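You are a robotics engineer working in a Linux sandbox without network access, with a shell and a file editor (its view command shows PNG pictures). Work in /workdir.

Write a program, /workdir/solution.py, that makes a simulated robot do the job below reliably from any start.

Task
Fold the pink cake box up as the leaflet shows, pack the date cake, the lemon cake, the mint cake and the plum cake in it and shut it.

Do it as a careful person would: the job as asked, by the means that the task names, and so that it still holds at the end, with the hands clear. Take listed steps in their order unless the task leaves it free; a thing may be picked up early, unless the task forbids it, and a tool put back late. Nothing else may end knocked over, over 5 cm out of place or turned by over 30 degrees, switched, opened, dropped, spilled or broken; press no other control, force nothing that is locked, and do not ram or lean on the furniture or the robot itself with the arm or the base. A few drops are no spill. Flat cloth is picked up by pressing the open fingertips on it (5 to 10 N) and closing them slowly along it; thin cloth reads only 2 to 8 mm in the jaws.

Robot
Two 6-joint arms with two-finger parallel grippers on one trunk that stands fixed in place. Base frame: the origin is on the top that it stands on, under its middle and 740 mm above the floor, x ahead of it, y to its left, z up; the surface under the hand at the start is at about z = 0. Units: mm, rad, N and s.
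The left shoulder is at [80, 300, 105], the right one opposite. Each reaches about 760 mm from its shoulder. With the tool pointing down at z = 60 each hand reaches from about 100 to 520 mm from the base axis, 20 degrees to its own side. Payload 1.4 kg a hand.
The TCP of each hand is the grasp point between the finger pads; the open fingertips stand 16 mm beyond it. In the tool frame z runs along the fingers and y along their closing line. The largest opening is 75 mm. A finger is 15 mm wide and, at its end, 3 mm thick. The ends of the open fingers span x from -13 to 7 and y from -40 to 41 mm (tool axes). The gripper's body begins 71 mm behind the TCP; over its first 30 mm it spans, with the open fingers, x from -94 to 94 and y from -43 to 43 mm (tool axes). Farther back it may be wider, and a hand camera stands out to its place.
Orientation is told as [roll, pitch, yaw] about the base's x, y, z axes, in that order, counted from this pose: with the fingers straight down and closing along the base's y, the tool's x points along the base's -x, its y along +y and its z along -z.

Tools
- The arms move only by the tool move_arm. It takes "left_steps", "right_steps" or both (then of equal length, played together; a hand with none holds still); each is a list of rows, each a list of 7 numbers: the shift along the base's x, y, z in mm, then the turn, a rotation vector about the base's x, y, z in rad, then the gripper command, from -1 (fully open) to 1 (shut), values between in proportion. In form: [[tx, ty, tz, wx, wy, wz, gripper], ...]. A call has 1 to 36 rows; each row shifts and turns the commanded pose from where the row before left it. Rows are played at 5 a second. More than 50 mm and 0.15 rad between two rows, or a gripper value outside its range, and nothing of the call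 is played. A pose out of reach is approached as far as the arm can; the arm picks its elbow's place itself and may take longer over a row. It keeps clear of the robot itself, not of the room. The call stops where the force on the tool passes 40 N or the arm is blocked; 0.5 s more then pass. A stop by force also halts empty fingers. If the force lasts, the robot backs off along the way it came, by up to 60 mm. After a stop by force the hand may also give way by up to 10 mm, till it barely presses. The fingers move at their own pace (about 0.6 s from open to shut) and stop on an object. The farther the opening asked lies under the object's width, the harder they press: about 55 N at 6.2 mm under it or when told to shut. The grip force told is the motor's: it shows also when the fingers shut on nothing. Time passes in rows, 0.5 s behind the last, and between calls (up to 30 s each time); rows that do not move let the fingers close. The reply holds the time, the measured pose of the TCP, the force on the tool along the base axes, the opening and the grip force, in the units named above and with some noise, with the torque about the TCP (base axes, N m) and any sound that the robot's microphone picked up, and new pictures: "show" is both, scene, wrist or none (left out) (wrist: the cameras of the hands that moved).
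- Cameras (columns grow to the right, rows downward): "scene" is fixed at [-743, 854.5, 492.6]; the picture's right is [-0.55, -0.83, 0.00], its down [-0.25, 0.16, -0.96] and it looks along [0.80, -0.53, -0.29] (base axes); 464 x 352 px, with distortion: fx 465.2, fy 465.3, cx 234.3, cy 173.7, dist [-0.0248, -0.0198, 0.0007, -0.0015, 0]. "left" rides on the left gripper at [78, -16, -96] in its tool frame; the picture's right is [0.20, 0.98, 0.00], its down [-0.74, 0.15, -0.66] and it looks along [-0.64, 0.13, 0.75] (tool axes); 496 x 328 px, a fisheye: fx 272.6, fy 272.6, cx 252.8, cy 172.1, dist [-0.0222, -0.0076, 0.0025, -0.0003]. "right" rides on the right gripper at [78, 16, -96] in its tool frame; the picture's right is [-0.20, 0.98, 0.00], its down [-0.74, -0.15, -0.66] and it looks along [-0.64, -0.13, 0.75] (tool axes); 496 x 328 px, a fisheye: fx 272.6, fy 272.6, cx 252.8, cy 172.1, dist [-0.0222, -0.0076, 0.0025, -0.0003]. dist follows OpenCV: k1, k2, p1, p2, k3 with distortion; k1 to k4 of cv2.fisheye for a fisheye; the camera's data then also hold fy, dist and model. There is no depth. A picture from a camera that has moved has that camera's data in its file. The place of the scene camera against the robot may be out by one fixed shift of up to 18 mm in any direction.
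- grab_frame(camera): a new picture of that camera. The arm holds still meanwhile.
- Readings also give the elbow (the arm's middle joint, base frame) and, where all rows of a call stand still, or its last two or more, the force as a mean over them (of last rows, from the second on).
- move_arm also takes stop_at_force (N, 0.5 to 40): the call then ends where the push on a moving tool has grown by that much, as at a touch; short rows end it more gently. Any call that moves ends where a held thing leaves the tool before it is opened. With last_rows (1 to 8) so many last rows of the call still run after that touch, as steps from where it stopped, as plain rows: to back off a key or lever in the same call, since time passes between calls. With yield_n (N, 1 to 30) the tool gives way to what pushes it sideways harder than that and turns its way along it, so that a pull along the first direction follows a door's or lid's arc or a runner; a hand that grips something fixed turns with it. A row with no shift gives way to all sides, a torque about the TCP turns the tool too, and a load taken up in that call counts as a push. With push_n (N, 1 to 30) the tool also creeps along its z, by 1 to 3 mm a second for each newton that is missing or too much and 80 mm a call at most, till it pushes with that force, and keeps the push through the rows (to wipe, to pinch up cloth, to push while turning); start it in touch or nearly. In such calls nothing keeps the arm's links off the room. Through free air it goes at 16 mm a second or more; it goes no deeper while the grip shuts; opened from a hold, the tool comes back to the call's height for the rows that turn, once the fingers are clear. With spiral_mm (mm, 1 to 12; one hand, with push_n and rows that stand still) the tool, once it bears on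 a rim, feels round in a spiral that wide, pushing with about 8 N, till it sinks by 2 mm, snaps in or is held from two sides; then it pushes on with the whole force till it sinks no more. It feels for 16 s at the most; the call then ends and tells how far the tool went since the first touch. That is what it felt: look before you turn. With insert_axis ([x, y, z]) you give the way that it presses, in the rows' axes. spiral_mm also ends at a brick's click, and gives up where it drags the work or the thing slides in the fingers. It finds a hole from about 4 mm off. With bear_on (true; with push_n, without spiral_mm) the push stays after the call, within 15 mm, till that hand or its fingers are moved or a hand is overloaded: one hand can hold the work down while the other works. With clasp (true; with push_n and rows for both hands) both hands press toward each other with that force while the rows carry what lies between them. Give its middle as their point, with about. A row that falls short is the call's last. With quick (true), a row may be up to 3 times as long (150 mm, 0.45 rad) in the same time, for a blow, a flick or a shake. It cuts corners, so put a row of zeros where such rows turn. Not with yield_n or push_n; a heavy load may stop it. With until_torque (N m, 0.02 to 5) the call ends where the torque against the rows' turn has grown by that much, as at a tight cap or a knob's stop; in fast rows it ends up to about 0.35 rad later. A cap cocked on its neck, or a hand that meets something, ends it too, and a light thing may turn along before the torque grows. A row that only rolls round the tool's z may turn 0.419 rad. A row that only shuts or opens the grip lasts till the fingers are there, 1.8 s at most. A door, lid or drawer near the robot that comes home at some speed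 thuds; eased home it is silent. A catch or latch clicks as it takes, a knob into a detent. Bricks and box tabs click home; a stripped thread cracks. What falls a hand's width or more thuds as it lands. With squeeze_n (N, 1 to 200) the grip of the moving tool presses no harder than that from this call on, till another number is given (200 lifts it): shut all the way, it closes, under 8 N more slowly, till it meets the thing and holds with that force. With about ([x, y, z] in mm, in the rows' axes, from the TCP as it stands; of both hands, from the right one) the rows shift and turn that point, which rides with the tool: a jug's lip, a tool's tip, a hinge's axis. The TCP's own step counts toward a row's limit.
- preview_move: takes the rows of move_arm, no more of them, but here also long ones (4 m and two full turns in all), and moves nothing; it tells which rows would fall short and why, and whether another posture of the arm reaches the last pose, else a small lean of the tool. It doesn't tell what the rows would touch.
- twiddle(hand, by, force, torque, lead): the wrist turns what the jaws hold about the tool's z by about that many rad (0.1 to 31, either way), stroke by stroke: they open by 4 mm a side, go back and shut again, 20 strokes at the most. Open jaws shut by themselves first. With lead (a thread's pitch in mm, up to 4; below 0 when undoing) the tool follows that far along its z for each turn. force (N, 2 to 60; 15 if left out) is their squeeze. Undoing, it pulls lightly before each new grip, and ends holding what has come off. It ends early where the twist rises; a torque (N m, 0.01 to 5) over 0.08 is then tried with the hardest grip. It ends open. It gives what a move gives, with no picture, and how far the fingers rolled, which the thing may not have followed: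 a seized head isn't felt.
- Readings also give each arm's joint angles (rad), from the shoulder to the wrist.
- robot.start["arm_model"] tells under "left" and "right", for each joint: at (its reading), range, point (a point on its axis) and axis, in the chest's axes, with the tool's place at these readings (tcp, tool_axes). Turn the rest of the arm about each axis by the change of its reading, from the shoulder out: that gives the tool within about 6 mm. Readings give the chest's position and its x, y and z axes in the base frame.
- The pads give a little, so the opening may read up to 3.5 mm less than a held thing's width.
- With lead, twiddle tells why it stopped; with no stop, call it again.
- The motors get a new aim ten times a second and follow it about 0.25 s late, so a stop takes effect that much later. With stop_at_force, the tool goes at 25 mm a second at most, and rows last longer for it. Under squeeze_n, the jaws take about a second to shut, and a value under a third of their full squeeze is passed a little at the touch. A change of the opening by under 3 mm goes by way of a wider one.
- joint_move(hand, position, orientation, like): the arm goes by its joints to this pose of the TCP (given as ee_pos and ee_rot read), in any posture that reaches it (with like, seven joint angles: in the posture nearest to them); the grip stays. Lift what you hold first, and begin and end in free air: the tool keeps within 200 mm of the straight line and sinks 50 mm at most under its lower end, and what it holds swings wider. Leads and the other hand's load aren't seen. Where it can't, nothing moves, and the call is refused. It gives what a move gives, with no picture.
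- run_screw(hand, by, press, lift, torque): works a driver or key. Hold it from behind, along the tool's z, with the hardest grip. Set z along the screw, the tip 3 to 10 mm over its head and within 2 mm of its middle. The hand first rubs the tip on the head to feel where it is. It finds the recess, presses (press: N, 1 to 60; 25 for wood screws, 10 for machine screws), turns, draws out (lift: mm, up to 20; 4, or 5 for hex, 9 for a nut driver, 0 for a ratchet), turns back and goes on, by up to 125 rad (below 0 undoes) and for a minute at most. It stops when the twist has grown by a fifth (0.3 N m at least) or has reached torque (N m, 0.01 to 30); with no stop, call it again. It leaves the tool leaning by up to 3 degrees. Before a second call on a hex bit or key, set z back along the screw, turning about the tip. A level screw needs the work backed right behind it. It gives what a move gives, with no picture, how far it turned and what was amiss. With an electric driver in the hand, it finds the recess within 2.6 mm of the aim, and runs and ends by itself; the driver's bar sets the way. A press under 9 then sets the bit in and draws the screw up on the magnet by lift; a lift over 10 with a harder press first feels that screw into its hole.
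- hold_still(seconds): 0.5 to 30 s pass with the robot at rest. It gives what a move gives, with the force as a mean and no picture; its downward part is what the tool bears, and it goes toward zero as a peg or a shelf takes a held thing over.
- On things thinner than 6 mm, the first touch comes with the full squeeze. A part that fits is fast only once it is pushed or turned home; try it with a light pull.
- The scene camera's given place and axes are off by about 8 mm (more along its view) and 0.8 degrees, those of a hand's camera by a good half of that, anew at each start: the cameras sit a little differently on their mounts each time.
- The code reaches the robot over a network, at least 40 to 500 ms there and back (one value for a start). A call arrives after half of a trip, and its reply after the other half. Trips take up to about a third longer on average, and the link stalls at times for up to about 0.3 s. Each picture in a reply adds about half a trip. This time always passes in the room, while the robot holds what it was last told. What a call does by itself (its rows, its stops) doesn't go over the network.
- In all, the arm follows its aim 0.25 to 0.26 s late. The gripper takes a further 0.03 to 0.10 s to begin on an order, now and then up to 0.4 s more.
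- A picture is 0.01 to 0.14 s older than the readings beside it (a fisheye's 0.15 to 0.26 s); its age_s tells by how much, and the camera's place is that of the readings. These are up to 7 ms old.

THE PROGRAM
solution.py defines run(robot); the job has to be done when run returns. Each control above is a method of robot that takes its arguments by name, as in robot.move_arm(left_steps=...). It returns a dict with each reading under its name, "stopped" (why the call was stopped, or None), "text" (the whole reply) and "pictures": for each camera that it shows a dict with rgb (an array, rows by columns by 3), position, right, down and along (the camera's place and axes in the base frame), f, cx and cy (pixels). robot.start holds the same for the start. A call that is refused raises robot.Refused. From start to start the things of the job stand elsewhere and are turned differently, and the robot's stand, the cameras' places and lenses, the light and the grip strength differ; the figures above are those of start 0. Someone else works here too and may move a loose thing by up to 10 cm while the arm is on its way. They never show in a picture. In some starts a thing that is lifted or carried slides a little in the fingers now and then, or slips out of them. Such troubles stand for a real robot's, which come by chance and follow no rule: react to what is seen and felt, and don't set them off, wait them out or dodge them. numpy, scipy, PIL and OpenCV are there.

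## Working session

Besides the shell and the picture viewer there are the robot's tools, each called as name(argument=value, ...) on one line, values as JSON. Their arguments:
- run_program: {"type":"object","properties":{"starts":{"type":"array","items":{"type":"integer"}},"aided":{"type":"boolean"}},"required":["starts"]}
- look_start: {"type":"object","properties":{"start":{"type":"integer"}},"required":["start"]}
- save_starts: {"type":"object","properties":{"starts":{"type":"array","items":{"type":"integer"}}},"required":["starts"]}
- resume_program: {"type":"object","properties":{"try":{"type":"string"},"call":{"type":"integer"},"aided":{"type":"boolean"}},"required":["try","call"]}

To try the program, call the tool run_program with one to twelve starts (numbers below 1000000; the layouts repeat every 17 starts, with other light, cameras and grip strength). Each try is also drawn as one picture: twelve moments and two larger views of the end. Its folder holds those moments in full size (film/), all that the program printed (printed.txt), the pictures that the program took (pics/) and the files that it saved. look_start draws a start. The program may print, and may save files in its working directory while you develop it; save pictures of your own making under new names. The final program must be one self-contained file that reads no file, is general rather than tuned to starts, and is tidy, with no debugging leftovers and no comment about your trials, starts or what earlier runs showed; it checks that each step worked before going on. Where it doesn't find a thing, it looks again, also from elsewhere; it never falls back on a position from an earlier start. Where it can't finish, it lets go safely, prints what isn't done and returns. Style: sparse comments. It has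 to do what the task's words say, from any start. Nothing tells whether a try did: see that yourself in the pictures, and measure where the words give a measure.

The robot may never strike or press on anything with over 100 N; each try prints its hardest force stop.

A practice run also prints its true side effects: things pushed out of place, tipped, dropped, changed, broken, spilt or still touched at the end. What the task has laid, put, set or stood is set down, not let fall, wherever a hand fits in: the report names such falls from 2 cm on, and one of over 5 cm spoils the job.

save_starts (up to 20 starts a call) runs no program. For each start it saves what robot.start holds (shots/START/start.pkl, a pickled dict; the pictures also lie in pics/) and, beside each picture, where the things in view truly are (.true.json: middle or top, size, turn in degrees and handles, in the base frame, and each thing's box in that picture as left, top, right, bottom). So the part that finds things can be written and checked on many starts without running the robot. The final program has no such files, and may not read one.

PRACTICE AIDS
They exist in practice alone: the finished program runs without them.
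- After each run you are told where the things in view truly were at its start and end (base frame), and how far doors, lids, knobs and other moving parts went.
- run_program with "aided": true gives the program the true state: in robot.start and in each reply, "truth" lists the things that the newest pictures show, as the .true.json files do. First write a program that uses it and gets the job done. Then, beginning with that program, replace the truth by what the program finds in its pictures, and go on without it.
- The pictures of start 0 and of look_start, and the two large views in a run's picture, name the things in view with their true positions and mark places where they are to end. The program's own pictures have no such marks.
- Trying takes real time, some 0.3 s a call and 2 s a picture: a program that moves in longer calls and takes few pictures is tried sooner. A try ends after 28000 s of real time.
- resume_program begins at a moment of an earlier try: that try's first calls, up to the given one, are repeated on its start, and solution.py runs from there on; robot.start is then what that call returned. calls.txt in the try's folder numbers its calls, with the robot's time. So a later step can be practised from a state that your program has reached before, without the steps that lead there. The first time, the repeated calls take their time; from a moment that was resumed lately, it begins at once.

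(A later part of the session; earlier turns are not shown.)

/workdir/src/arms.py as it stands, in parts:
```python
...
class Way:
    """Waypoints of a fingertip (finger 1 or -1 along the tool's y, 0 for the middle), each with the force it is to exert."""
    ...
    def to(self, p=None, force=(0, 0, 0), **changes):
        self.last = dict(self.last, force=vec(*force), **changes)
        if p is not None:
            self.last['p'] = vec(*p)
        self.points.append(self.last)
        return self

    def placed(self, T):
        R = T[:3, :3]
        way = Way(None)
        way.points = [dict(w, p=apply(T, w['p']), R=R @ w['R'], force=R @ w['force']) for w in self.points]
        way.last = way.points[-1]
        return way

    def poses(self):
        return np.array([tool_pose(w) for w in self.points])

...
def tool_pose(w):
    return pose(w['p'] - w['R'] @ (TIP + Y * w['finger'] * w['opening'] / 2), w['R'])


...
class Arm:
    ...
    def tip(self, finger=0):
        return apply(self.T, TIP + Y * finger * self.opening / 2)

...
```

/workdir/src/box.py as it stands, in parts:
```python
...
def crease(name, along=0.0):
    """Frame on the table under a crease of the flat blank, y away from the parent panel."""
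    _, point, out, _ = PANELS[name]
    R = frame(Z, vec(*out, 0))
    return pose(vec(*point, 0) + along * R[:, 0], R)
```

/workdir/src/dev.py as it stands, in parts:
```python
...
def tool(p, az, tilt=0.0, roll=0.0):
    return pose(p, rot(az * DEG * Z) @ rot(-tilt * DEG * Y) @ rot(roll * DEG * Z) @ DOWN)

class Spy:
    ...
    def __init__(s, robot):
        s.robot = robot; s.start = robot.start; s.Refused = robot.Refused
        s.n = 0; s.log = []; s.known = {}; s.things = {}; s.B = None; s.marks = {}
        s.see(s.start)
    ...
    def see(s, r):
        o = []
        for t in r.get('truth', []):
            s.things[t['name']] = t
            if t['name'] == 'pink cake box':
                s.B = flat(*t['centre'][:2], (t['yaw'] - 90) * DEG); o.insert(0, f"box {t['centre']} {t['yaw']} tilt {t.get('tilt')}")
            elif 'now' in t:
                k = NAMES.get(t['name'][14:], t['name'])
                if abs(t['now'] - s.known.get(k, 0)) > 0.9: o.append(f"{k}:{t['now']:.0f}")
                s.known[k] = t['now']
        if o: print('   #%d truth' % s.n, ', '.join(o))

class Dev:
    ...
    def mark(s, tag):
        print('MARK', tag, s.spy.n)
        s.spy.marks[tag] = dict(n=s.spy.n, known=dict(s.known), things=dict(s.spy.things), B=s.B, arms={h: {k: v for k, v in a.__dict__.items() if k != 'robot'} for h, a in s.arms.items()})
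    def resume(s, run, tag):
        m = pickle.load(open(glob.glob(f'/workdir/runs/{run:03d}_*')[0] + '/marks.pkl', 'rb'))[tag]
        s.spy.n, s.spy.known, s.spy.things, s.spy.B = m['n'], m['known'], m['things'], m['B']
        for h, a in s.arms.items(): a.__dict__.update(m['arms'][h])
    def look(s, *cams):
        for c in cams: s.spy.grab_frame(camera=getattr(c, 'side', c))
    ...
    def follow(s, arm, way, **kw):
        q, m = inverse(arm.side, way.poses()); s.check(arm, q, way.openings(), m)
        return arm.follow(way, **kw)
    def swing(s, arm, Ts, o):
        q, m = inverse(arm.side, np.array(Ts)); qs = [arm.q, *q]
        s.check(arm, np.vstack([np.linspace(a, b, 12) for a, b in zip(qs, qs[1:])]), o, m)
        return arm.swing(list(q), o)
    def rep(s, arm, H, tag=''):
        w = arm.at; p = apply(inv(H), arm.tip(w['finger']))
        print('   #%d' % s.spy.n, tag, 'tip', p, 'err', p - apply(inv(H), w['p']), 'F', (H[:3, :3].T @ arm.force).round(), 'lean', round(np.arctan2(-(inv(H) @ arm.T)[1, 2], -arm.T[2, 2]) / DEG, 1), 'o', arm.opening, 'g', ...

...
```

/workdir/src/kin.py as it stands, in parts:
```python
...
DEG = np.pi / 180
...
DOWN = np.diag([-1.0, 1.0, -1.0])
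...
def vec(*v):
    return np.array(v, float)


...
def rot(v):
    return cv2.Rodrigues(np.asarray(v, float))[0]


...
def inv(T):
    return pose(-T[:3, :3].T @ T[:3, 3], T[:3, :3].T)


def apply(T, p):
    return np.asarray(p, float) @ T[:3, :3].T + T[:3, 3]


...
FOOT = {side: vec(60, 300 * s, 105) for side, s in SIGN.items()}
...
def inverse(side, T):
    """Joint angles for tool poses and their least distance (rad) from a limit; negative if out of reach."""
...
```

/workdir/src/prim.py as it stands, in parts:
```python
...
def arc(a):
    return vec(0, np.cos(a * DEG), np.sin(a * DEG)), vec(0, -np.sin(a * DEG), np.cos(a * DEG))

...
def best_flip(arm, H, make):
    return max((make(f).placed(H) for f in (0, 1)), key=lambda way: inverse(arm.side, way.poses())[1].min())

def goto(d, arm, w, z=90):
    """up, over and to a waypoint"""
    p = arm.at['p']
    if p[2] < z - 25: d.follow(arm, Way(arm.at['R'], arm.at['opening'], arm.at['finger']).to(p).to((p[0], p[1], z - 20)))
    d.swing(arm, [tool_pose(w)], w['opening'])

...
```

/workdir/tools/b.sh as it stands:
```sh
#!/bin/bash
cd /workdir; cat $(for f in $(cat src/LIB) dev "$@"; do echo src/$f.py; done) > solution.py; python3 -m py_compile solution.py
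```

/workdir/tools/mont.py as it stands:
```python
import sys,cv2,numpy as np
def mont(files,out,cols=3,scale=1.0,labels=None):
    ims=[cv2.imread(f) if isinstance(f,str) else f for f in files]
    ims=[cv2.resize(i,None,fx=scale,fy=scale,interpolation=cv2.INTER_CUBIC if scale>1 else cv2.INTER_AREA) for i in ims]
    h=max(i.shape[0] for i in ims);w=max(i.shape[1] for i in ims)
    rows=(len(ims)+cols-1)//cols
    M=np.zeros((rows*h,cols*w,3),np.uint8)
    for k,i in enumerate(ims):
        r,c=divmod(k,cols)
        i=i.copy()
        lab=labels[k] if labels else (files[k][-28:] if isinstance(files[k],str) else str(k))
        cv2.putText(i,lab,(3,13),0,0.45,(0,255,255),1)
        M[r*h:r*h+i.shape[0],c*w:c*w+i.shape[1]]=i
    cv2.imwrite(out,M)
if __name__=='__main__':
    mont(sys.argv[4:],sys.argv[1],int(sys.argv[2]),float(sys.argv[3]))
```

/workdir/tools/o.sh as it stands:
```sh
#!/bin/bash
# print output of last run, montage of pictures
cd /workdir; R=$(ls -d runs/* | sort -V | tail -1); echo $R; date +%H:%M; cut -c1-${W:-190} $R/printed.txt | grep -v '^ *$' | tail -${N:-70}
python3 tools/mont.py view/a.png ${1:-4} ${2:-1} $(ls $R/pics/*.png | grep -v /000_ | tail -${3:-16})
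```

resume_program(try="022_start1", call=3, aided=true)

```text
start 1: the program ran to its end; ended at 72 s after 37 calls; force stops 0; side effects: cake box is still touched; cake box left side is still touched; picture: runs/024_start1/film.png
truly, at the start (base frame, mm): pink cake box middle [316.0, 192.0, 2.0], turned 103.0 degrees; date cake middle [674.0, 112.0, 20.0], turned 104.0 degrees; pink cake box inside top [314.0, 192.0, 3.0], turned 103.0 degrees; lemon cake middle [659.0, 201.0, 20.0], turned 100.0 degrees; mint cake middle [570.0, 185.0, 20.0], turned 104.0 degrees; plum cake middle [585.0, 97.0, 20.0], turned 92.0 degrees; pink cake box right front ear middle [402.0, 320.0, 2.0], turned to -0.0 degrees (shut 90.0, open 0.0); pink cake box front wall middle [424.0, 217.0, 2.0], turned to -0.0 degrees (shut 90.0, open 0.0); pink cake box wall top middle [451.0, 223.0, 2.0], turned to -0.0 degrees (shut 90.0, open 0.0); pink cake box inner wall middle [477.0, 230.0, 2.0], turned to 0.0 degrees (shut 90.0, open 0.0); pink cake box right side middle [292.0, 295.0, 2.0], turned to 0.0 degrees (shut 90.0, open 0.0); pink cake box left front ear middle [449.0, 115.0, 2.0], turned to -0.0 degrees (shut 90.0, open 0.0); pink cake box right back ear middle [185.0, 270.0, 2.0], turned to 0.0 degrees (shut 90.0, open 0.0); pink cake box left side middle [340.0, 89.0, 2.0], turned to 0.0 degrees (shut 90.0, open 0.0); cake box leaflet middle [601.0, -169.0, 133.0], turned 166.0 degrees; pink cake box back wall middle [208.0, 167.0, 2.0], turned to -0.0 degrees (shut 90.0, open 0.0)
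truly, at the end (base frame, mm): pink cake box middle [318.0, 190.0, 2.0], turned 102.0 degrees; date cake middle [674.0, 112.0, 20.0], turned 104.0 degrees; pink cake box inside top [316.0, 190.0, 3.0], turned 102.0 degrees; lemon cake middle [659.0, 201.0, 20.0], turned 100.0 degrees; mint cake middle [570.0, 185.0, 20.0], turned 104.0 degrees; plum cake middle [585.0, 97.0, 20.0], turned 92.0 degrees; pink cake box right side middle [295.0, 294.0, 2.0], turned to 0.5 degrees (shut 90.0, open 0.0); pink cake box left side middle [340.0, 87.0, 2.0], turned to 0.1 degrees (shut 90.0, open 0.0); pink cake box left back ear middle [233.0, 64.0, 2.0], turned to 0.2 degrees (shut 90.0, open 0.0); pink cake box right back ear middle [188.0, 270.0, 2.0], turned to 0.1 degrees (shut 90.0, open 0.0); pink cake box back wall middle [210.0, 167.0, 2.0], turned to 0.1 degrees (shut 90.0, open 0.0); pink cake box right front ear middle [405.0, 317.0, 2.0], turned to 0.0 degrees (shut 90.0, open 0.0); pink cake box left front ear middle [450.0, 111.0, 2.0], turned to 0.0 degrees (shut 90.0, open 0.0); pink cake box front wall middle [426.0, 214.0, 2.0], turned to 0.0 degrees (shut 90.0, open 0.0); pink cake box wall top middle [453.0, 220.0, 2.0], turned to -0.0 degrees (shut 90.0, open 0.0); pink cake box inner wall middle [479.0, 225.0, 2.0], turned to -0.0 degrees (shut 90.0, open 0.0)
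truly, parts that move: pink cake box right front ear turns from 90 (shut) to 0 (open) degrees: -0 at the start, -0 to -0 on the way, 0 at the end; pink cake box front wall turns from 90 (shut) to 0 (open) degrees: -0 at the start, -0 to -0 on the way, 0 at the end; pink cake box wall top turns from 90 (shut) to 0 (open) degrees: -0 at the start, -0 to -0 on the way, -0 at the end; pink cake box inner wall turns from 90 (shut) to 0 (open) degrees: 0 at the start, 0 to 0 on the way, -0 at the end; pink cake box right side turns from 90 (shut) to 0 (open) degrees: 0 at the start, 0 to 10.6 on the way, 0.5 at the end; pink cake box left front ear turns from 90 (shut) to 0 (open) degrees: -0 at the start, -0 to -0 on the way, 0 at the end; pink cake box right back ear turns from 90 (shut) to 0 (open) degrees: 0 at the start, 0 to 0.2 on the way, 0.1 at the end; pink cake box left side turns from 90 (shut) to 0 (open) degrees: 0 at the start, 0 to 0.1 on the way, 0.1 at the end
```

```bash
cd /workdir && N=200 W=220 tools/o.sh 3 1 18
```

```text
runs/024_start1
22:33
   #0 truth box [316.0, 192.0, 2.0] 103.0 tilt 0
== 6 10 75
   #6 push tip [-1.9 43.3 -0.4] err [-1.9 -4.7 -0.4] F [  3. -10.  -2.] lean 6.9 o 75.0 g 0.1
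   #7 truth box [316.0, 192.0, 2.0] 103.0 tilt 0, side+:10
   #7 up tip [-1.7 43.   8.4] err [-1.7 -3.6 -3.2] F [ 1. -8.  4.] lean 6.9 o 75.0 g 0.1
   #9 truth box [316.0, 192.0, 2.0] 103.0 tilt 0
   #10 truth box [316.0, 192.0, 2.0] 103.0 tilt 0, side+:-0
== 6 14 75
   #12 push tip [-1.7 42.  -0.3] err [-1.7 -6.  -0.3] F [  2. -14.  -1.] lean 7.4 o 75.0 g 0.5
   #13 truth box [317.0, 192.0, 2.0] 103.0 tilt 0, side+:8
   #13 up tip [-1.1 41.5  6.8] err [-1.1 -5.1 -4.8] F [  0. -12.   4.] lean 7.3 o 75.0 g 0.7
   #15 truth box [317.0, 191.0, 2.0] 102.0 tilt 0, side+:11
   #16 truth box [318.0, 191.0, 2.0] 102.0 tilt 0, side+:-0
== 0 10 75
   #18 push tip [ 2.1 28.5  2.2] err [  2.1 -19.5   2.2] F [ 0. -4. -5.] lean 4.4 o 75.0 g 0.1
   #19 truth box [318.0, 190.0, 2.0] 102.0 tilt 0
   #19 up tip [ 7.9  7.4 10.7] err [  7.9 -39.2  -0.9] F [-0.  0.  2.] lean 9.3 o 75.0 g 0.2
   #21 truth box [318.0, 190.0, 2.0] 102.0 tilt 0
   #22 truth box [318.0, 190.0, 2.0] 102.0 tilt 0
== 20 10 75
   #24 push tip [-0.8 43.9  1. ] err [-0.8 -4.1  1. ] F [ -2. -11.  -5.] lean 21.1 o 75.0 g 0.1
   #25 truth box [318.0, 190.0, 2.0] 102.0 tilt 0
   #25 up tip [-2.7 11.8 17.2] err [ -2.7 -34.8   5.6] F [-2. -1.  2.] lean 28.3 o 75.0 g 0.1
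   #27 truth box [318.0, 190.0, 2.0] 102.0 tilt 0
   #28 truth box [318.0, 190.0, 2.0] 102.0 tilt 0
== 20 10 0
   #30 push tip [-0.2 46.3  1.8] err [-0.2 -1.7  1.8] F [ -1. -12.  -2.] lean 20.5 o 0.0 g 46.1
   #31 truth box [318.0, 190.0, 2.0] 102.0 tilt 0
   #31 up tip [-5.3 18.  21.2] err [ -5.3 -28.6   9.6] F [ 1. -1.  0.] lean 27.2 o 0.0 g 45.7
   #33 truth box [318.0, 190.0, 2.0] 102.0 tilt 0
   #34 truth box [318.0, 190.0, 2.0] 102.0 tilt 0
== -8 10 75
   #36 push tip [ 3.5 23.5  6. ] err [  3.5 -24.5   6. ] F [ 0. -6. -8.] lean -2.3 o 74.2 g 0.1
   #37 truth box [318.0, 190.0, 2.0] 102.0 tilt 0
   #37 up tip [7.3 7.3 5.6] err [  7.3 -39.3  -6. ] F [-0.  0.  1.] lean 1.2 o 74.7 g 0.0
   #39 truth box [318.0, 190.0, 2.0] 102.0 tilt 0
   #40 truth box [318.0, 190.0, 2.0] 102.0 tilt 0
```

```bash
cd /workdir && cat > src/t1.py <<'EOF'

def trial(d, L, t, push, o, yaw=0, pitch=0, down=2, name='side+', w=48):
    print('==', 'lean', t, 'push', push, 'o', o, 'yaw', yaw, 'pitch', pitch, 'down', down)
    H = d.B @ crease(name)
    def make(flip):
        R = rot(-t * DEG * X) @ rot(pitch * DEG * Y) @ rot((np.pi * flip + yaw * DEG) * Z) @ DOWN
        e = 6 * abs(np.sin(yaw * DEG))
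        way = Way(R, o, 0 if abs(yaw) == 90 else 1 - 2 * flip).to((0, w + e + 12, 30)).to((0, w + e + 12, 8)).to((0, w + e + 10, 0), (0, 0, -3), speed=8)
        return way.to((0, w + e, 0), (0, -3, -down)).to((0, w + e, 0), (0, -push, -down))
    way = best_flip(L, H, make) if abs(yaw) != 90 else make(0).placed(H)
    goto(d, L, way.points[0], 0); d.follow(L, way); d.rep(L, H, 'push camdir %s' % (inv(H) @ L.T)[:3, 0])
    out, up = arc(14); e = 6 * abs(np.sin(yaw * DEG))
    go = lambda *a, **k: Way(H[:3, :3].T @ L.at['R'], o, L.at['finger']).to(*a, **k)
    d.follow(L, go(w * out + e * Y, 2 * up - push * out, speed=8).placed(H), show='wrist'); d.rep(L, H, 'up')
    if d.known[name] > 3: d.spy.hold_still(seconds=3); d.look(L); print('   held', d.known[name])
    d.follow(L, go(w * out + e * Y, 2 * up).to((0, w + 20, 30)).placed(H))
    d.known[name] = 0

def main(d):
    L, R = d.L, d.R
    d.resume(22, 'pin')
    d.follow(R, Way(R.at['R'], R.at['opening']).to(R.at['p'], (0, 0, -24)))
    for a in [(10, 10, 75), (14, 10, 75), (10, 10, 30), (8, 10, 75, 0, 10), (8, 10, 75, 0, -10), (8, 10, 75, 0, 25), (8, 10, 75, 0, -25), (8, 10, 75, 30), (8, 10, 75, -30), (5, 10, 40, 90), (5, 10, 40, -90), (15, 10, 40, 90), (15, 10, 40, -90), (35, 10, 75)]:
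        try: trial(d, L, *a)
        except Trouble as e: print(e)
EOF
tools/b.sh prim t1
```

```text
(no output)
```

resume_program(try="022_start1", call=3, aided=true)

```text
start 1: the program ran to its end; ended at 138 s after 67 calls; force stops 0; side effects: cake box is still touched; cake box left side is still touched; picture: runs/025_start1/film.png
truly, at the start (base frame, mm): pink cake box middle [316.0, 192.0, 2.0], turned 103.0 degrees; date cake middle [674.0, 112.0, 20.0], turned 104.0 degrees; pink cake box inside top [314.0, 192.0, 3.0], turned 103.0 degrees; lemon cake middle [659.0, 201.0, 20.0], turned 100.0 degrees; mint cake middle [570.0, 185.0, 20.0], turned 104.0 degrees; plum cake middle [585.0, 97.0, 20.0], turned 92.0 degrees; pink cake box right front ear middle [402.0, 320.0, 2.0], turned to -0.0 degrees (shut 90.0, open 0.0); pink cake box front wall middle [424.0, 217.0, 2.0], turned to -0.0 degrees (shut 90.0, open 0.0); pink cake box wall top middle [451.0, 223.0, 2.0], turned to -0.0 degrees (shut 90.0, open 0.0); pink cake box inner wall middle [477.0, 230.0, 2.0], turned to 0.0 degrees (shut 90.0, open 0.0); pink cake box right side middle [292.0, 295.0, 2.0], turned to 0.0 degrees (shut 90.0, open 0.0); pink cake box left front ear middle [449.0, 115.0, 2.0], turned to -0.0 degrees (shut 90.0, open 0.0); pink cake box right back ear middle [185.0, 270.0, 2.0], turned to 0.0 degrees (shut 90.0, open 0.0); pink cake box left side middle [340.0, 89.0, 2.0], turned to 0.0 degrees (shut 90.0, open 0.0); cake box leaflet middle [601.0, -169.0, 133.0], turned 166.0 degrees; pink cake box back wall middle [208.0, 167.0, 2.0], turned to -0.0 degrees (shut 90.0, open 0.0)
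truly, at the end (base frame, mm): pink cake box middle [317.0, 191.0, 2.0], turned 103.0 degrees; date cake middle [674.0, 112.0, 20.0], turned 104.0 degrees; pink cake box inside top [316.0, 190.0, 3.0], turned 103.0 degrees; lemon cake middle [659.0, 201.0, 20.0], turned 100.0 degrees; mint cake middle [570.0, 185.0, 20.0], turned 104.0 degrees; plum cake middle [585.0, 97.0, 20.0], turned 92.0 degrees; pink cake box left side middle [340.0, 88.0, 2.0], turned to 0.1 degrees (shut 90.0, open 0.0); pink cake box right side middle [294.0, 294.0, 2.0], turned to -0.0 degrees (shut 90.0, open 0.0); pink cake box left back ear middle [233.0, 64.0, 2.0], turned to 0.2 degrees (shut 90.0, open 0.0); pink cake box back wall middle [209.0, 167.0, 2.0], turned to 0.1 degrees (shut 90.0, open 0.0); pink cake box right back ear middle [187.0, 270.0, 2.0], turned to 0.1 degrees (shut 90.0, open 0.0); pink cake box right front ear middle [404.0, 318.0, 2.0], turned to 0.0 degrees (shut 90.0, open 0.0); pink cake box left front ear middle [450.0, 112.0, 2.0], turned to 0.0 degrees (shut 90.0, open 0.0); pink cake box front wall middle [425.0, 215.0, 2.0], turned to 0.0 degrees (shut 90.0, open 0.0); pink cake box wall top middle [452.0, 221.0, 2.0], turned to -0.0 degrees (shut 90.0, open 0.0); pink cake box inner wall middle [479.0, 227.0, 2.0], turned to -0.0 degrees (shut 90.0, open 0.0)
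truly, parts that move: pink cake box right front ear turns from 90 (shut) to 0 (open) degrees: -0 at the start, -0 to -0 on the way, 0 at the end; pink cake box front wall turns from 90 (shut) to 0 (open) degrees: -0 at the start, -0 to -0 on the way, 0 at the end; pink cake box wall top turns from 90 (shut) to 0 (open) degrees: -0 at the start, -0 to -0 on the way, -0 at the end; pink cake box inner wall turns from 90 (shut) to 0 (open) degrees: 0 at the start, 0 to 0 on the way, -0 at the end; pink cake box right side turns from 90 (shut) to 0 (open) degrees: 0 at the start, -0.1 to 10.3 on the way, -0 at the end; pink cake box left front ear turns from 90 (shut) to 0 (open) degrees: -0 at the start, -0 to -0 on the way, 0 at the end; pink cake box right back ear turns from 90 (shut) to 0 (open) degrees: 0 at the start, 0 to 0.1 on the way, 0.1 at the end; pink cake box left side turns from 90 (shut) to 0 (open) degrees: 0 at the start, 0 to 0.1 on the way, 0.1 at the end
```

```bash
cd /workdir && N=200 W=150 tools/o.sh 3 1 18
```

```text
runs/025_start1
22:37
   #0 truth box [316.0, 192.0, 2.0] 103.0 tilt 0
== lean 10 push 10 o 75 yaw 0 pitch 0 down 2
   #6 push camdir [-1. -0.  0.] tip [-1.7 43.5  0.1] err [-1.7 -4.5  0.1] F [  1. -10.  -2.] lean 10.8 o 75.0 g 0.1
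   #7 truth box [316.0, 192.0, 2.0] 103.0 tilt 0
   #7 up tip [-1.1 17.6 12.1] err [ -1.1 -28.9   0.5] F [0. 1. 2.] lean 16.8 o 75.0 g 0.1
== lean 14 push 10 o 75 yaw 0 pitch 0 down 2
   #10 push camdir [-1.  0.  0.] tip [-2.3 43.9  0.6] err [-2.3 -4.1  0.6] F [ -1. -10.  -4.] lean 14.8 o 75.0 g 0.0
   #11 truth box [316.0, 192.0, 2.0] 103.0 tilt 0
   #11 up tip [-2.8 23.7 12.4] err [ -2.8 -22.9   0.8] F [-0.  0.  1.] lean 19.3 o 75.0 g 0.1
== lean 10 push 10 o 30 yaw 0 pitch 0 down 2
   #14 push camdir [-1.  0.  0.] tip [-1.6 44.   0.4] err [-1.6 -4.   0.4] F [  1. -10.  -6.] lean 10.8 o 31.4 g 4.5
   #15 truth box [316.0, 192.0, 2.0] 103.0 tilt 0, side+:10
   #15 up tip [-1.7 43.5  9.3] err [-1.7 -3.  -2.3] F [ 0. -9.  4.] lean 10.8 o 31.4 g 3.8
   #17 truth box [316.0, 192.0, 2.0] 103.0 tilt 0
   held 10.3
== lean 8 push 10 o 75 yaw 0 pitch 10 down 2
   #20 push camdir [-1.   0.   0.2] tip [ 0.9 43.2  0.6] err [ 0.9 -4.8  0.6] F [  3. -10.  -3.] lean 9.0 o 75.0 g 0.1
   #21 truth box [316.0, 192.0, 2.0] 103.0 tilt 0, side+:8
   #21 up tip [ 0.4 42.8  8. ] err [ 0.4 -3.8 -3.6] F [  0. -10.   4.] lean 8.9 o 75.0 g 0.2
   #23 truth box [316.0, 192.0, 2.0] 103.0 tilt 0
   held 8.5
== lean 8 push 10 o 75 yaw 0 pitch -10 down 2
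   #26 push camdir [-1.  -0.  -0.2] tip [-3.1 43.2  1.4] err [-3.1 -4.8  1.4] F [  3. -10.  -6.] lean 9.0 o 75.0 g 0.6
   #27 truth box [317.0, 192.0, 2.0] 103.0 tilt 0, side+:7
   #27 up tip [-3.1 42.9  8.1] err [-3.1 -3.7 -3.5] F [ 0. -8.  3.] lean 9.1 o 75.0 g 0.0
   #29 truth box [317.0, 192.0, 2.0] 103.0 tilt 0
   held 8.0
== lean 8 push 10 o 75 yaw 0 pitch 25 down 2
   #32 push camdir [-0.9  0.   0.4] tip [ 0.9 43.4  1.8] err [ 0.9 -4.6  1.8] F [  1. -10.  -4.] lean 9.0 o 75.0 g 0.3
   #33 truth box [317.0, 191.0, 2.0] 103.0 tilt 0, side+:5
   #33 up tip [ 0.1 43.1  7.4] err [ 0.1 -3.4 -4.2] F [  0. -10.   3.] lean 9.0 o 75.0 g 0.0
   #35 truth box [317.0, 191.0, 2.0] 103.0 tilt 0
   held 5.3
== lean 8 push 10 o 75 yaw 0 pitch -25 down 2
   #38 push camdir [-0.9 -0.1 -0.4] tip [-4.5 48.7  4.1] err [-4.5  0.7  4.1] F [  5.  -8. -11.] lean 7.5 o 75.0 g 0.6
   #39 truth box [317.0, 191.0, 2.0] 103.0 tilt 0, side+:5
   #39 up tip [-4.2 43.8  9. ] err [-4.2 -2.8 -2.6] F [ -0. -10.   3.] lean 8.9 o 75.0 g 0.4
   #41 truth box [317.0, 191.0, 2.0] 103.0 tilt 0
   held 5.5
== lean 8 push 10 o 75 yaw 30 pitch 0 down 2
   #44 push camdir [-0.9 -0.5  0.1] tip [-1.1 48.4  0.5] err [-1.1 -2.6  0.5] F [ -1. -11.  -5.] lean 8.8 o 75.0 g 0.1
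   #45 truth box [317.0, 191.0, 2.0] 103.0 tilt 0
   #45 up tip [-3.4 23.  12.5] err [ -3.4 -26.6   0.9] F [1. 0. 1.] lean 13.8 o 75.0 g 0.0
== lean 8 push 10 o 75 yaw -30 pitch 0 down 2
   #48 push camdir [-0.9  0.5 -0.1] tip [-2.3 45.   0.1] err [-2.3 -6.   0.1] F [ 3. -9. -3.] lean 9.3 o 75.0 g 0.1
   #49 truth box [317.0, 191.0, 2.0] 103.0 tilt 0
   #49 up tip [ 7.   8.9 14.3] err [  7.  -40.7   2.7] F [-0. -0.  1.] lean 17.8 o 75.0 g 0.0
== lean 5 push 10 o 40 yaw 90 pitch 0 down 2
   #52 push camdir [-0.  -1.   0.1] tip [-3.1 54.   1.2] err [-3.1 -0.   1.2] F [ -0. -14.  -6.] lean 5.2 o 40.0 g 0.3
   #53 truth box [317.0, 191.0, 2.0] 103.0 tilt 0, side+:1
   #53 up tip [-7.  20.7 19.9] err [ -7.  -31.9   8.3] F [-0. -1.  2.] lean 12.9 o 40.0 g 0.0
== lean 5 push 10 o 40 yaw -90 pitch 0 down 2
   #56 push camdir [-0.   1.  -0.1] tip [-1.  48.   0.2] err [-1.  -6.   0.2] F [  3. -10.  -3.] lean 6.4 o 40.1 g 0.7
   #57 truth box [317.0, 191.0, 2.0] 103.0 tilt 0
   #57 up tip [ 6.5 13.4 14.6] err [  6.5 -39.2   2.9] F [ 0. -2.  1.] lean 14.4 o 40.0 g 0.1
== lean 15 push 10 o 40 yaw 90 pitch 0 down 2
   #60 push camdir [-0.  -0.9  0.4] tip [-12.6  22.3  11.8] err [-12.6 -31.7  11.8] F [-0. -1.  1.] lean 23.2 o 40.0 g 0.1
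   #61 truth box [317.0, 191.0, 2.0] 103.0 tilt 0
   #61 up tip [-12.4  21.8  24.6] err [-12.4 -30.8  13. ] F [ 1. -0.  1.] lean 23.5 o 40.0 g 0.1
== lean 15 push 10 o 40 yaw -90 pitch 0 down 2
   #64 push camdir [-0.   1.  -0.3] tip [-1.6 45.   2.3] err [-1.6 -9.   2.3] F [ 1. -8. -6.] lean 17.3 o 40.1 g 0.2
   #65 truth box [317.0, 191.0, 2.0] 103.0 tilt 0
   #65 up tip [ 1.4 16.  17.4] err [  1.4 -36.5   5.8] F [-0.  0.  1.] lean 24.4 o 40.0 g 0.1
== lean 35 push 10 o 75 yaw 0 pitch 0 down 2
   #68 push camdir [-1. -0. -0.] tip [-1.7 43.9  3.4] err [-1.7 -4.1  3.4] F [ -2. -12.  -4.] lean 36.2 o 75.0 g 0.2
   #69 truth box [317.0, 191.0, 2.0] 103.0 tilt 0
   #69 up tip [-8.7 14.5 23.7] err [ -8.7 -32.   12.1] F [-0. -0.  1.] lean 43.3 o 75.0 g 0.0
```

```bash
cd /workdir && cat > src/t1.py <<'EOF'

def trial(d, L, t, push, o, yaw=0, pitch=0, down=2, name='side+', w=48, n=12):
    print('==', 'lean', t, 'push', push, 'o', o, 'yaw', yaw, 'pitch', pitch, 'down', down)
    H = d.B @ crease(name)
    def make(flip):
        R = rot(-t * DEG * X) @ rot(pitch * DEG * Y) @ rot((np.pi * flip + yaw * DEG) * Z) @ DOWN
        e = 6 * abs(np.sin(yaw * DEG))
        way = Way(R, o, 0 if abs(yaw) == 90 else 1 - 2 * flip).to((0, w + e + 12, 30)).to((0, w + e + 12, 8)).to((0, w + e + 10, 0), (0, 0, -3), speed=8)
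        return way.to((0, w + e, 0), (0, -3, -down)).to((0, w + e, 0), (0, -push, -down))
    way = best_flip(L, H, make) if abs(yaw) != 90 else make(0).placed(H)
    goto(d, L, way.points[0], 0); d.follow(L, way)
    e = 6 * abs(np.sin(yaw * DEG))
    go = lambda *a, **k: Way(H[:3, :3].T @ L.at['R'], o, L.at['finger']).to(*a, **k)
    d.spy.quiet = True
    for z in np.arange(n) * 0.8:
        d.follow(L, go((0, w + e, z), (0, -push, -down), speed=8).placed(H), show='wrist')
        p = apply(inv(H), L.tip(L.at['finger']))
        print('  ', round(z, 1), p, (H[:3, :3].T @ L.force).round(), d.known[name])
        if p[1] < w - 12: break
    d.follow(L, go((0, w + e, z)).to((0, w + 20, 30)).placed(H))

def main(d):
    L, R = d.L, d.R
    d.resume(22, 'pin')
    d.follow(R, Way(R.at['R'], R.at['opening']).to(R.at['p'], (0, 0, -24)))
    for a in [(20, 10, 75), (20, 5, 75), (6, 5, 75), (5, 10, 40, 90)]:
        try: trial(d, L, *a)
        except Trouble as e: print(e)
EOF
sed -i "s/        if o: print('   #%d truth' % s.n, ', '.join(o))/        if o and not s.quiet: print('   #%d truth' % s.n, ', '.join(o))/; s/s.n = 0; s.log = \[\]/s.quiet = False; s.n = 0; s.log = []/" src/dev.py
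tools/b.sh prim t1
```

```text
(no output)
```

resume_program(try="022_start1", call=3, aided=true)

```text
start 1: the program ran to its end; ended at 75 s after 54 calls; force stops 0; side effects: cake box is still touched; cake box left side is still touched; picture: runs/026_start1/film.png
truly, at the start (base frame, mm): pink cake box middle [316.0, 192.0, 2.0], turned 103.0 degrees; date cake middle [674.0, 112.0, 20.0], turned 104.0 degrees; pink cake box inside top [314.0, 192.0, 3.0], turned 103.0 degrees; lemon cake middle [659.0, 201.0, 20.0], turned 100.0 degrees; mint cake middle [570.0, 185.0, 20.0], turned 104.0 degrees; plum cake middle [585.0, 97.0, 20.0], turned 92.0 degrees; pink cake box right front ear middle [402.0, 320.0, 2.0], turned to -0.0 degrees (shut 90.0, open 0.0); pink cake box front wall middle [424.0, 217.0, 2.0], turned to -0.0 degrees (shut 90.0, open 0.0); pink cake box wall top middle [451.0, 223.0, 2.0], turned to -0.0 degrees (shut 90.0, open 0.0); pink cake box inner wall middle [477.0, 230.0, 2.0], turned to 0.0 degrees (shut 90.0, open 0.0); pink cake box right side middle [292.0, 295.0, 2.0], turned to 0.0 degrees (shut 90.0, open 0.0); pink cake box left front ear middle [449.0, 115.0, 2.0], turned to -0.0 degrees (shut 90.0, open 0.0); pink cake box right back ear middle [185.0, 270.0, 2.0], turned to 0.0 degrees (shut 90.0, open 0.0); pink cake box left side middle [340.0, 89.0, 2.0], turned to 0.0 degrees (shut 90.0, open 0.0); cake box leaflet middle [601.0, -169.0, 133.0], turned 166.0 degrees; pink cake box back wall middle [208.0, 167.0, 2.0], turned to -0.0 degrees (shut 90.0, open 0.0)
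truly, at the end (base frame, mm): pink cake box middle [317.0, 191.0, 2.0], turned 103.0 degrees; date cake middle [674.0, 112.0, 20.0], turned 104.0 degrees; pink cake box inside top [315.0, 191.0, 3.0], turned 103.0 degrees; lemon cake middle [659.0, 201.0, 20.0], turned 100.0 degrees; mint cake middle [570.0, 185.0, 20.0], turned 104.0 degrees; plum cake middle [585.0, 97.0, 20.0], turned 92.0 degrees; pink cake box left side middle [340.0, 88.0, 2.0], turned to 0.1 degrees (shut 90.0, open 0.0); pink cake box right side middle [293.0, 294.0, 2.0], turned to 1.2 degrees (shut 90.0, open 0.0); pink cake box left back ear middle [233.0, 64.0, 2.0], turned to 0.2 degrees (shut 90.0, open 0.0); pink cake box back wall middle [209.0, 167.0, 2.0], turned to 0.1 degrees (shut 90.0, open 0.0); pink cake box right back ear middle [186.0, 270.0, 2.0], turned to 0.1 degrees (shut 90.0, open 0.0); pink cake box right front ear middle [403.0, 319.0, 2.0], turned to -0.0 degrees (shut 90.0, open 0.0); pink cake box left front ear middle [450.0, 113.0, 2.0], turned to 0.0 degrees (shut 90.0, open 0.0); pink cake box front wall middle [425.0, 216.0, 2.0], turned to 0.0 degrees (shut 90.0, open 0.0); pink cake box wall top middle [451.0, 222.0, 2.0], turned to -0.0 degrees (shut 90.0, open 0.0); pink cake box inner wall middle [478.0, 228.0, 2.0], turned to -0.0 degrees (shut 90.0, open 0.0)
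truly, parts that move: pink cake box right front ear turns from 90 (shut) to 0 (open) degrees: -0 at the start, -0 to -0 on the way, -0 at the end; pink cake box front wall turns from 90 (shut) to 0 (open) degrees: -0 at the start, -0 to -0 on the way, 0 at the end; pink cake box wall top turns from 90 (shut) to 0 (open) degrees: -0 at the start, -0 to -0 on the way, -0 at the end; pink cake box inner wall turns from 90 (shut) to 0 (open) degrees: 0 at the start, 0 to 0 on the way, -0 at the end; pink cake box right side turns from 90 (shut) to 0 (open) degrees: 0 at the start, -0.1 to 4.9 on the way, 1.2 at the end; pink cake box left front ear turns from 90 (shut) to 0 (open) degrees: -0 at the start, -0 to -0 on the way, 0 at the end; pink cake box right back ear turns from 90 (shut) to 0 (open) degrees: 0 at the start, 0 to 0.1 on the way, 0.1 at the end; pink cake box left side turns from 90 (shut) to 0 (open) degrees: 0 at the start, 0 to 0.1 on the way, 0.1 at the end
```

```bash
cd /workdir && N=200 W=150 tools/o.sh 3 1 18
```

```text
runs/026_start1
22:39
   #0 truth box [316.0, 192.0, 2.0] 103.0 tilt 0
== lean 20 push 10 o 75 yaw 0 pitch 0 down 2
   0.0 [-0.5 43.9  1. ] [  0. -10.  -5.] -0.0
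   0.8 [-0.7 44.1  1.1] [ 0. -8. -4.] -0.0
   1.6 [-0.7 44.   1.4] [ 2. -8. -2.] 0.0
   2.4 [-0.3 44.4  1.5] [ 1. -6.  2.] 0.0
   3.2 [-0.7 44.2  2.5] [ 1. -8.  2.] 0.7
   4.0 [-0.1 44.1  2.9] [-0. -7.  1.] 1.0
   4.8 [ 0.1 44.4  3.4] [-0. -6.  1.] 1.2
   5.6 [-2.1 18.2 10.1] [-1.  0.  2.] -0.0
== lean 20 push 5 o 75 yaw 0 pitch 0 down 2
   0.0 [-0.8 45.7  0.9] [-1. -3. -6.] -0.0
   0.8 [-0.5 45.4  1.3] [-1. -2. -3.] -0.0
   1.6 [-0.5 45.4  1.4] [-1. -3. -3.] -0.0
   2.4 [-1.  45.3  1.7] [ 1. -3.  2.] -0.0
   3.2 [-0.6 45.5  1.6] [ 0. -2.  1.] 0.0
   4.0 [-0.7 45.4  2.1] [-1. -3.  1.] 0.0
   4.8 [-0.5 45.6  2.7] [-0. -2.  1.] 0.0
   5.6 [-0.3 45.6  3.2] [ 0. -3.  2.] 0.0
   6.4 [ 0.9 37.5  7.1] [ 1. -0.  1.] -0.0
   7.2 [ 1.4 35.2  8.5] [ 0. -0.  0.] -0.0
== lean 6 push 5 o 75 yaw 0 pitch 0 down 2
   0.0 [-1.5 45.2 -0.2] [ 2. -2. -4.] -0.0
   0.8 [-1.3 45.4 -0. ] [ 0. -3. -0.] 0.0
   1.6 [-1.5 45.1  0.2] [ 0. -4.  1.] 0.1
   2.4 [-1.6 44.8  1.1] [-1. -3.  1.] 1.1
   3.2 [-1.5 44.9  1.7] [-1. -4.  2.] 1.8
   4.0 [-1.5 44.9  1.7] [ 1. -4.  2.] 1.9
   4.8 [-1.6 44.7  2.4] [ 2. -5.  3.] 2.8
   5.6 [-1.6 44.8  2.5] [ 1. -4.  2.] 2.8
   6.4 [-1.5 44.7  3.3] [ 1. -5.  1.] 3.5
   7.2 [-1.5 44.7  3.6] [ 1. -5.  3.] 4.0
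   8.0 [-1.5 44.7  3.8] [-0. -3.  2.] 4.2
   8.8 [-1.5 44.8  4.4] [ 1. -5.  3.] 4.9
== lean 5 push 10 o 40 yaw 90 pitch 0 down 2
   0.0 [-2.4 54.2  1. ] [  1. -14.  -8.] -0.1
   0.8 [-2.7 54.1  1.2] [  3. -12.  -5.] -0.0
   1.6 [-2.4 54.   1.4] [  2. -11.  -3.] -0.0
   2.4 [-2.5 54.   1.5] [  3. -11.  -0.] -0.0
   3.2 [-2.7 53.8  1.8] [ 2. -9.  2.] 0.1
   4.0 [-2.6 53.7  1.9] [  1. -10.   1.] 0.3
   4.8 [-2.6 53.7  2.1] [ -0. -10.   2.] 0.5
   5.6 [-2.9 53.5  3.2] [-0. -9.  2.] 1.7
   6.4 [-2.8 53.5  3.6] [-0. -8.  2.] 2.2
   7.2 [-2.7 53.7  4.7] [ 0. -7.  2.] 3.1
   8.0 [-5.9 25.2 16.8] [-1. -1.  1.] 1.2
```

```bash
cd /workdir && cat > src/prim.py <<'EOF'

TORQUE = 130.0

def lean(t, flip, pitch=0):
    """in a crease's frame: fingers point inward by t"""
    return rot(-t * DEG * X) @ rot(pitch * DEG * Y) @ rot(np.pi * flip * Z) @ DOWN

def arc(a):
    return vec(0, np.cos(a * DEG), np.sin(a * DEG)), vec(0, -np.sin(a * DEG), np.cos(a * DEG))

def fold_way(w, flip, top=134, t=5.5, push=10.0, pitch=0, depth=14, torque=TORQUE):
    way = Way(lean(t, flip, pitch), 75, 1 - 2 * flip).to((0, w + 10, 70)).to((0, w + 10, 8)).to((0, w + 9, 0), (0, 0, -3), speed=8)
    way.to((0, w, 0), (0, -3, -2)).to((0, w, 0), (0, -push, -2))
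    for a in [8, 16, 25, 35, *np.linspace(45, top, int((top - 45) / 12) + 2)]:
        out, up = arc(a)
        h = np.interp(a, [35, 80], [0, depth])
        r = w - h * (a > 85)
        p = r * out - h * (a <= 85) * Z - 1.5 * up + 1.5 * Z
        way.to(p, torque * min(0.4 + a / 40, 0.8 + a / 300) / r * up - np.interp(a, [25, 50, 80, 90], [push, 0.5 * push, 3, 0]) * out,
               speed=max(8, w / 6), opening=np.interp(a, [35, 70], [75, 40]))
    return way

def back_way(arm, H, w, a1, a2, depth=14):
    way = Way(H[:3, :3].T @ arm.at['R'], arm.at['opening'], arm.at['finger'])
    for a in np.linspace(a1, a2, 5)[1:]:
        out, up = arc(a)
        way.to((w - depth) * out - 1.5 * up + 1.5 * Z, TORQUE / (w - depth) * up * (a - a2) / (a1 - a2), speed=15)
    return way.to(way.last['p'] * (1, 0, 0) + (0, max(0, w * out[1]) + 8, w + 25), speed=30).placed(H)

def best_flip(arm, H, make):
    return max((make(f).placed(H) for f in (0, 1)), key=lambda way: inverse(arm.side, way.poses())[1].min())

def goto(d, arm, w, z=90):
    """up, over and to a waypoint"""
    p = arm.at['p']
    if p[2] < z - 25: d.follow(arm, Way(arm.at['R'], arm.at['opening'], arm.at['finger']).to(p).to((p[0], p[1], z - 20)))
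    d.swing(arm, [tool_pose(w)], w['opening'])

def pin(d, arm, p, tilt, az=None, F=18, roll=0, o=40, side_tilt=0):
    p = apply(d.B, p); v = p - FOOT[arm.side]
    az = np.arctan2(v[1], v[0]) / DEG if az is None else az
    way = Way(tool(p, az, tilt, roll)[:3, :3], o).to(p + 70 * Z).to(p + 6 * Z).to(p, (0, 0, -3), speed=8).to(p, (0, 0, -F))
    goto(d, arm, way.points[0]); d.follow(arm, way); d.rep(arm, d.B, 'pin')

def unpin(d, arm):
    w = arm.at
    d.follow(arm, Way(w['R'], w['opening']).to(w['p']).to(w['p'] + 75 * Z))

def part(way, i, j=None):
    one = Way(None); one.points = way.points[i:j]
    return one

def stepwise(d, arm, way, H, cuts, name=None):
    for i, j in zip([0, *cuts], [*cuts, None]):
        d.follow(arm, part(way, i, j), show='wrist'); d.rep(arm, H, str((H[:3, :3].T @ arm.at['force']).round()))
EOF
cat > src/t1.py <<'EOF'

def main(d):
    L, R = d.L, d.R
    d.resume(22, 'pin')
    d.follow(R, Way(R.at['R'], R.at['opening']).to(R.at['p'], (0, 0, -22)))
    H = d.B @ crease('side+')
    way = best_flip(L, H, lambda f: fold_way(48, f))
    goto(d, L, way.points[0]); stepwise(d, L, way, H, [5, 7, 8, 9, 10, 12, 14])
    d.spy.hold_still(seconds=6)
    d.follow(L, back_way(L, H, 48, 134, 65), show='wrist')
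    d.mark('side+')
EOF
tools/b.sh prim t1
```

```text
(no output)
```

resume_program(try="022_start1", call=3, aided=true)

```text
start 1: the program ran to its end; ended at 32 s after 12 calls; force stops 0; side effects: cake box is still touched; cake box left side is still touched; picture: runs/027_start1/film.png
truly, at the start (base frame, mm): pink cake box middle [316.0, 192.0, 2.0], turned 103.0 degrees; date cake middle [674.0, 112.0, 20.0], turned 104.0 degrees; pink cake box inside top [314.0, 192.0, 3.0], turned 103.0 degrees; lemon cake middle [659.0, 201.0, 20.0], turned 100.0 degrees; mint cake middle [570.0, 185.0, 20.0], turned 104.0 degrees; plum cake middle [585.0, 97.0, 20.0], turned 92.0 degrees; pink cake box right front ear middle [402.0, 320.0, 2.0], turned to -0.0 degrees (shut 90.0, open 0.0); pink cake box front wall middle [424.0, 217.0, 2.0], turned to -0.0 degrees (shut 90.0, open 0.0); pink cake box wall top middle [451.0, 223.0, 2.0], turned to -0.0 degrees (shut 90.0, open 0.0); pink cake box inner wall middle [477.0, 230.0, 2.0], turned to 0.0 degrees (shut 90.0, open 0.0); pink cake box right side middle [292.0, 295.0, 2.0], turned to 0.0 degrees (shut 90.0, open 0.0); pink cake box left front ear middle [449.0, 115.0, 2.0], turned to -0.0 degrees (shut 90.0, open 0.0); pink cake box right back ear middle [185.0, 270.0, 2.0], turned to 0.0 degrees (shut 90.0, open 0.0); pink cake box left side middle [340.0, 89.0, 2.0], turned to 0.0 degrees (shut 90.0, open 0.0); cake box leaflet middle [601.0, -169.0, 133.0], turned 166.0 degrees; pink cake box back wall middle [208.0, 167.0, 2.0], turned to -0.0 degrees (shut 90.0, open 0.0)
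truly, at the end (base frame, mm): pink cake box middle [316.0, 192.0, 2.0], turned 103.0 degrees; date cake middle [674.0, 112.0, 20.0], turned 104.0 degrees; pink cake box inside top [315.0, 192.0, 3.0], turned 103.0 degrees; lemon cake middle [659.0, 201.0, 20.0], turned 100.0 degrees; mint cake middle [570.0, 185.0, 20.0], turned 104.0 degrees; plum cake middle [585.0, 97.0, 20.0], turned 92.0 degrees; pink cake box left side middle [340.0, 89.0, 2.0], turned to 0.1 degrees (shut 90.0, open 0.0); pink cake box right side middle [293.0, 295.0, 2.0], turned to 0.0 degrees (shut 90.0, open 0.0); pink cake box left back ear middle [233.0, 64.0, 2.0], turned to 0.1 degrees (shut 90.0, open 0.0); pink cake box back wall middle [208.0, 167.0, 2.0], turned to 0.1 degrees (shut 90.0, open 0.0); pink cake box left front ear middle [450.0, 114.0, 2.0], turned to 0.0 degrees (shut 90.0, open 0.0); pink cake box right back ear middle [185.0, 270.0, 2.0], turned to 0.1 degrees (shut 90.0, open 0.0); pink cake box right front ear middle [402.0, 320.0, 2.0], turned to -0.0 degrees (shut 90.0, open 0.0); pink cake box front wall middle [424.0, 217.0, 2.0], turned to 0.0 degrees (shut 90.0, open 0.0); pink cake box wall top middle [451.0, 223.0, 2.0], turned to -0.0 degrees (shut 90.0, open 0.0); pink cake box inner wall middle [477.0, 229.0, 2.0], turned to -0.0 degrees (shut 90.0, open 0.0)
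truly, parts that move: pink cake box right front ear turns from 90 (shut) to 0 (open) degrees: -0 at the start, -0 to -0 on the way, -0 at the end; pink cake box front wall turns from 90 (shut) to 0 (open) degrees: -0 at the start, -0 to -0 on the way, 0 at the end; pink cake box wall top turns from 90 (shut) to 0 (open) degrees: -0 at the start, -0 to -0 on the way, -0 at the end; pink cake box inner wall turns from 90 (shut) to 0 (open) degrees: 0 at the start, 0 to 0 on the way, -0 at the end; pink cake box right side turns from 90 (shut) to 0 (open) degrees: 0 at the start, 0 to 11.9 on the way, 0 at the end; pink cake box left front ear turns from 90 (shut) to 0 (open) degrees: -0 at the start, -0 to -0 on the way, 0 at the end; pink cake box right back ear turns from 90 (shut) to 0 (open) degrees: 0 at the start, 0 to 0.1 on the way, 0.1 at the end; pink cake box left side turns from 90 (shut) to 0 (open) degrees: 0 at the start, 0 to 0.1 on the way, 0.1 at the end
```

```bash
cd /workdir && N=200 W=150 tools/o.sh 3 1 18
```

```text
runs/027_start1
22:41
   #0 truth box [316.0, 192.0, 2.0] 103.0 tilt 0
   #6 truth box [316.0, 192.0, 2.0] 103.0 tilt 0
   #6 [ -0. -10.  -2.] tip [-1.9 43.4 -0.3] err [-1.9 -4.6 -0.3] F [  1. -10.  -2.] lean 6.6 o 75.0 g 0.1
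   #7 truth box [316.0, 192.0, 2.0] 103.0 tilt 0, side+:12
   #7 [ -0. -10.  -1.] tip [-1.8 42.5 10.1] err [-1.8 -4.1 -3.2] F [  0. -10.   3.] lean 6.4 o 75.0 g 0.2
   #8 truth box [316.0, 192.0, 2.0] 103.0 tilt 0, side+:-0
   #8 [  0. -10.  -2.] tip [ 4.1  7.5 20. ] err [  4.1 -36.6  -0.4] F [-0. -0.  1.] lean 13.8 o 75.0 g 0.0
   #9 truth box [316.0, 192.0, 2.0] 103.0 tilt 0
   #9 [ 0. -8. -3.] tip [ 5.2  4.7 27.1] err [  5.2 -35.5  -0.7] F [ 1. -1.  2.] lean 14.2 o 75.0 g 0.0
   #10 truth box [316.0, 192.0, 2.0] 103.0 tilt 0
   #10 [-0. -6. -2.] tip [ 4.7  9.6 30.2] err [  4.7 -25.4  -1. ] F [1. 0. 0.] lean 12.2 o 65.0 g 0.1
   #11 truth box [316.0, 192.0, 2.0] 103.0 tilt 0
   #11 [ 0. -4. -2.] tip [ 3.8  2.5 35.1] err [  3.8 -17.4  -0.1] F [-1.  1.  0.] lean 9.9 o 43.1 g 0.0
   #12 truth box [316.0, 192.0, 2.0] 103.0 tilt 0
   #12 [-0. -4. -0.] tip [  4.5 -13.9  36.5] err [  4.5 -15.7   1. ] F [ 1. -1. -0.] lean 9.3 o 43.1 g 0.0
   #13 truth box [316.0, 192.0, 2.0] 103.0 tilt 0
   #13 [-0. -3. -3.] tip [ 10.1 -34.1  25.6] err [ 10.1 -11.6  -1.4] F [-1. -4. -2.] lean 8.5 o 42.9 g 0.0
   #15 truth box [316.0, 192.0, 2.0] 103.0 tilt 0
MARK side+ 15
```

```bash
cd /workdir && python3 - <<'EOF'
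s=open('src/prim.py').read()
i=s.index('def fold_way'); j=s.index('def back_way')
s=s[:i]+'''def pry_way(w, flip, top=36, push=9.0, pitch=0):
    f, o = 1 - 2 * flip, w + 2
    level = 3 / o / DEG
    way = Way(lean(level + 7, flip, pitch), o, f).to((0, w + 10, 70)).to((0, w + 10, 8)).to((0, w + 9, 0), (0, 0, -3), speed=8)
    way.to((0, w, 0), (0, -3, -2)).to((0, w, 0), (0, -push - 1, -2)).to(force=(0, -push - 1, -3), R=lean(level, flip, pitch))
    for a in np.linspace(0, top, 6)[1:]:
        way.to((0, -2, 3), -push * arc(a)[0] - 3 * Z, R=lean(level - a, flip, pitch), finger=-f)
    return way

def sweep_way(w, flip, top=134, t=15, push=5.0, pitch=0, depth=14, torque=TORQUE, o=40):
    way = Way(lean(t, flip, pitch), o, 1 - 2 * flip).to((0, w + 12, 25)).to((0, w + 9, 0), (0, 0, -2), speed=8)
    way.to((0, w, 0), (0, -push, -1))
    for a in [8, 16, 25, 35, *np.linspace(45, top, int((top - 45) / 12) + 2)]:
        out, up = arc(a)
        r = w - np.interp(a, [10, 60], [0, depth])
        way.to(r * out - 1.5 * up + 1.5 * Z, torque * min(0.4 + a / 40, 0.8 + a / 300) / r * up - np.interp(a, [25, 60], [push, 0]) * out, speed=max(8, w / 6))
    return way

'''+s[j:]
open('src/prim.py','w').write(s)
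EOF
cat > src/t1.py <<'EOF'

def main(d):
    L, R = d.L, d.R
    d.resume(22, 'pin')
    d.follow(R, Way(R.at['R'], R.at['opening']).to(R.at['p'], (0, 0, -20)))
    H = d.B @ crease('side+', 40)
    way = best_flip(L, H, lambda f: pry_way(48, f))
    goto(d, L, way.points[0]); stepwise(d, L, way, H, [5, 6, 7, 9])
    d.follow(L, Way(L.at['R'], L.at['opening'], L.at['finger']).to(L.at['p']).to(L.at['p'] + H[:3, :3] @ (0, 8, 10)), show='wrist')
    way = best_flip(L, H, lambda f: sweep_way(48, f))
    stepwise(d, L, way, H, [3, 5, 7, 9, 12])
    d.spy.hold_still(seconds=6)
    d.follow(L, back_way(L, H, 48, 134, 65), show='wrist')
    d.mark('side+')
EOF
tools/b.sh prim t1
```

```text
(no output)
```

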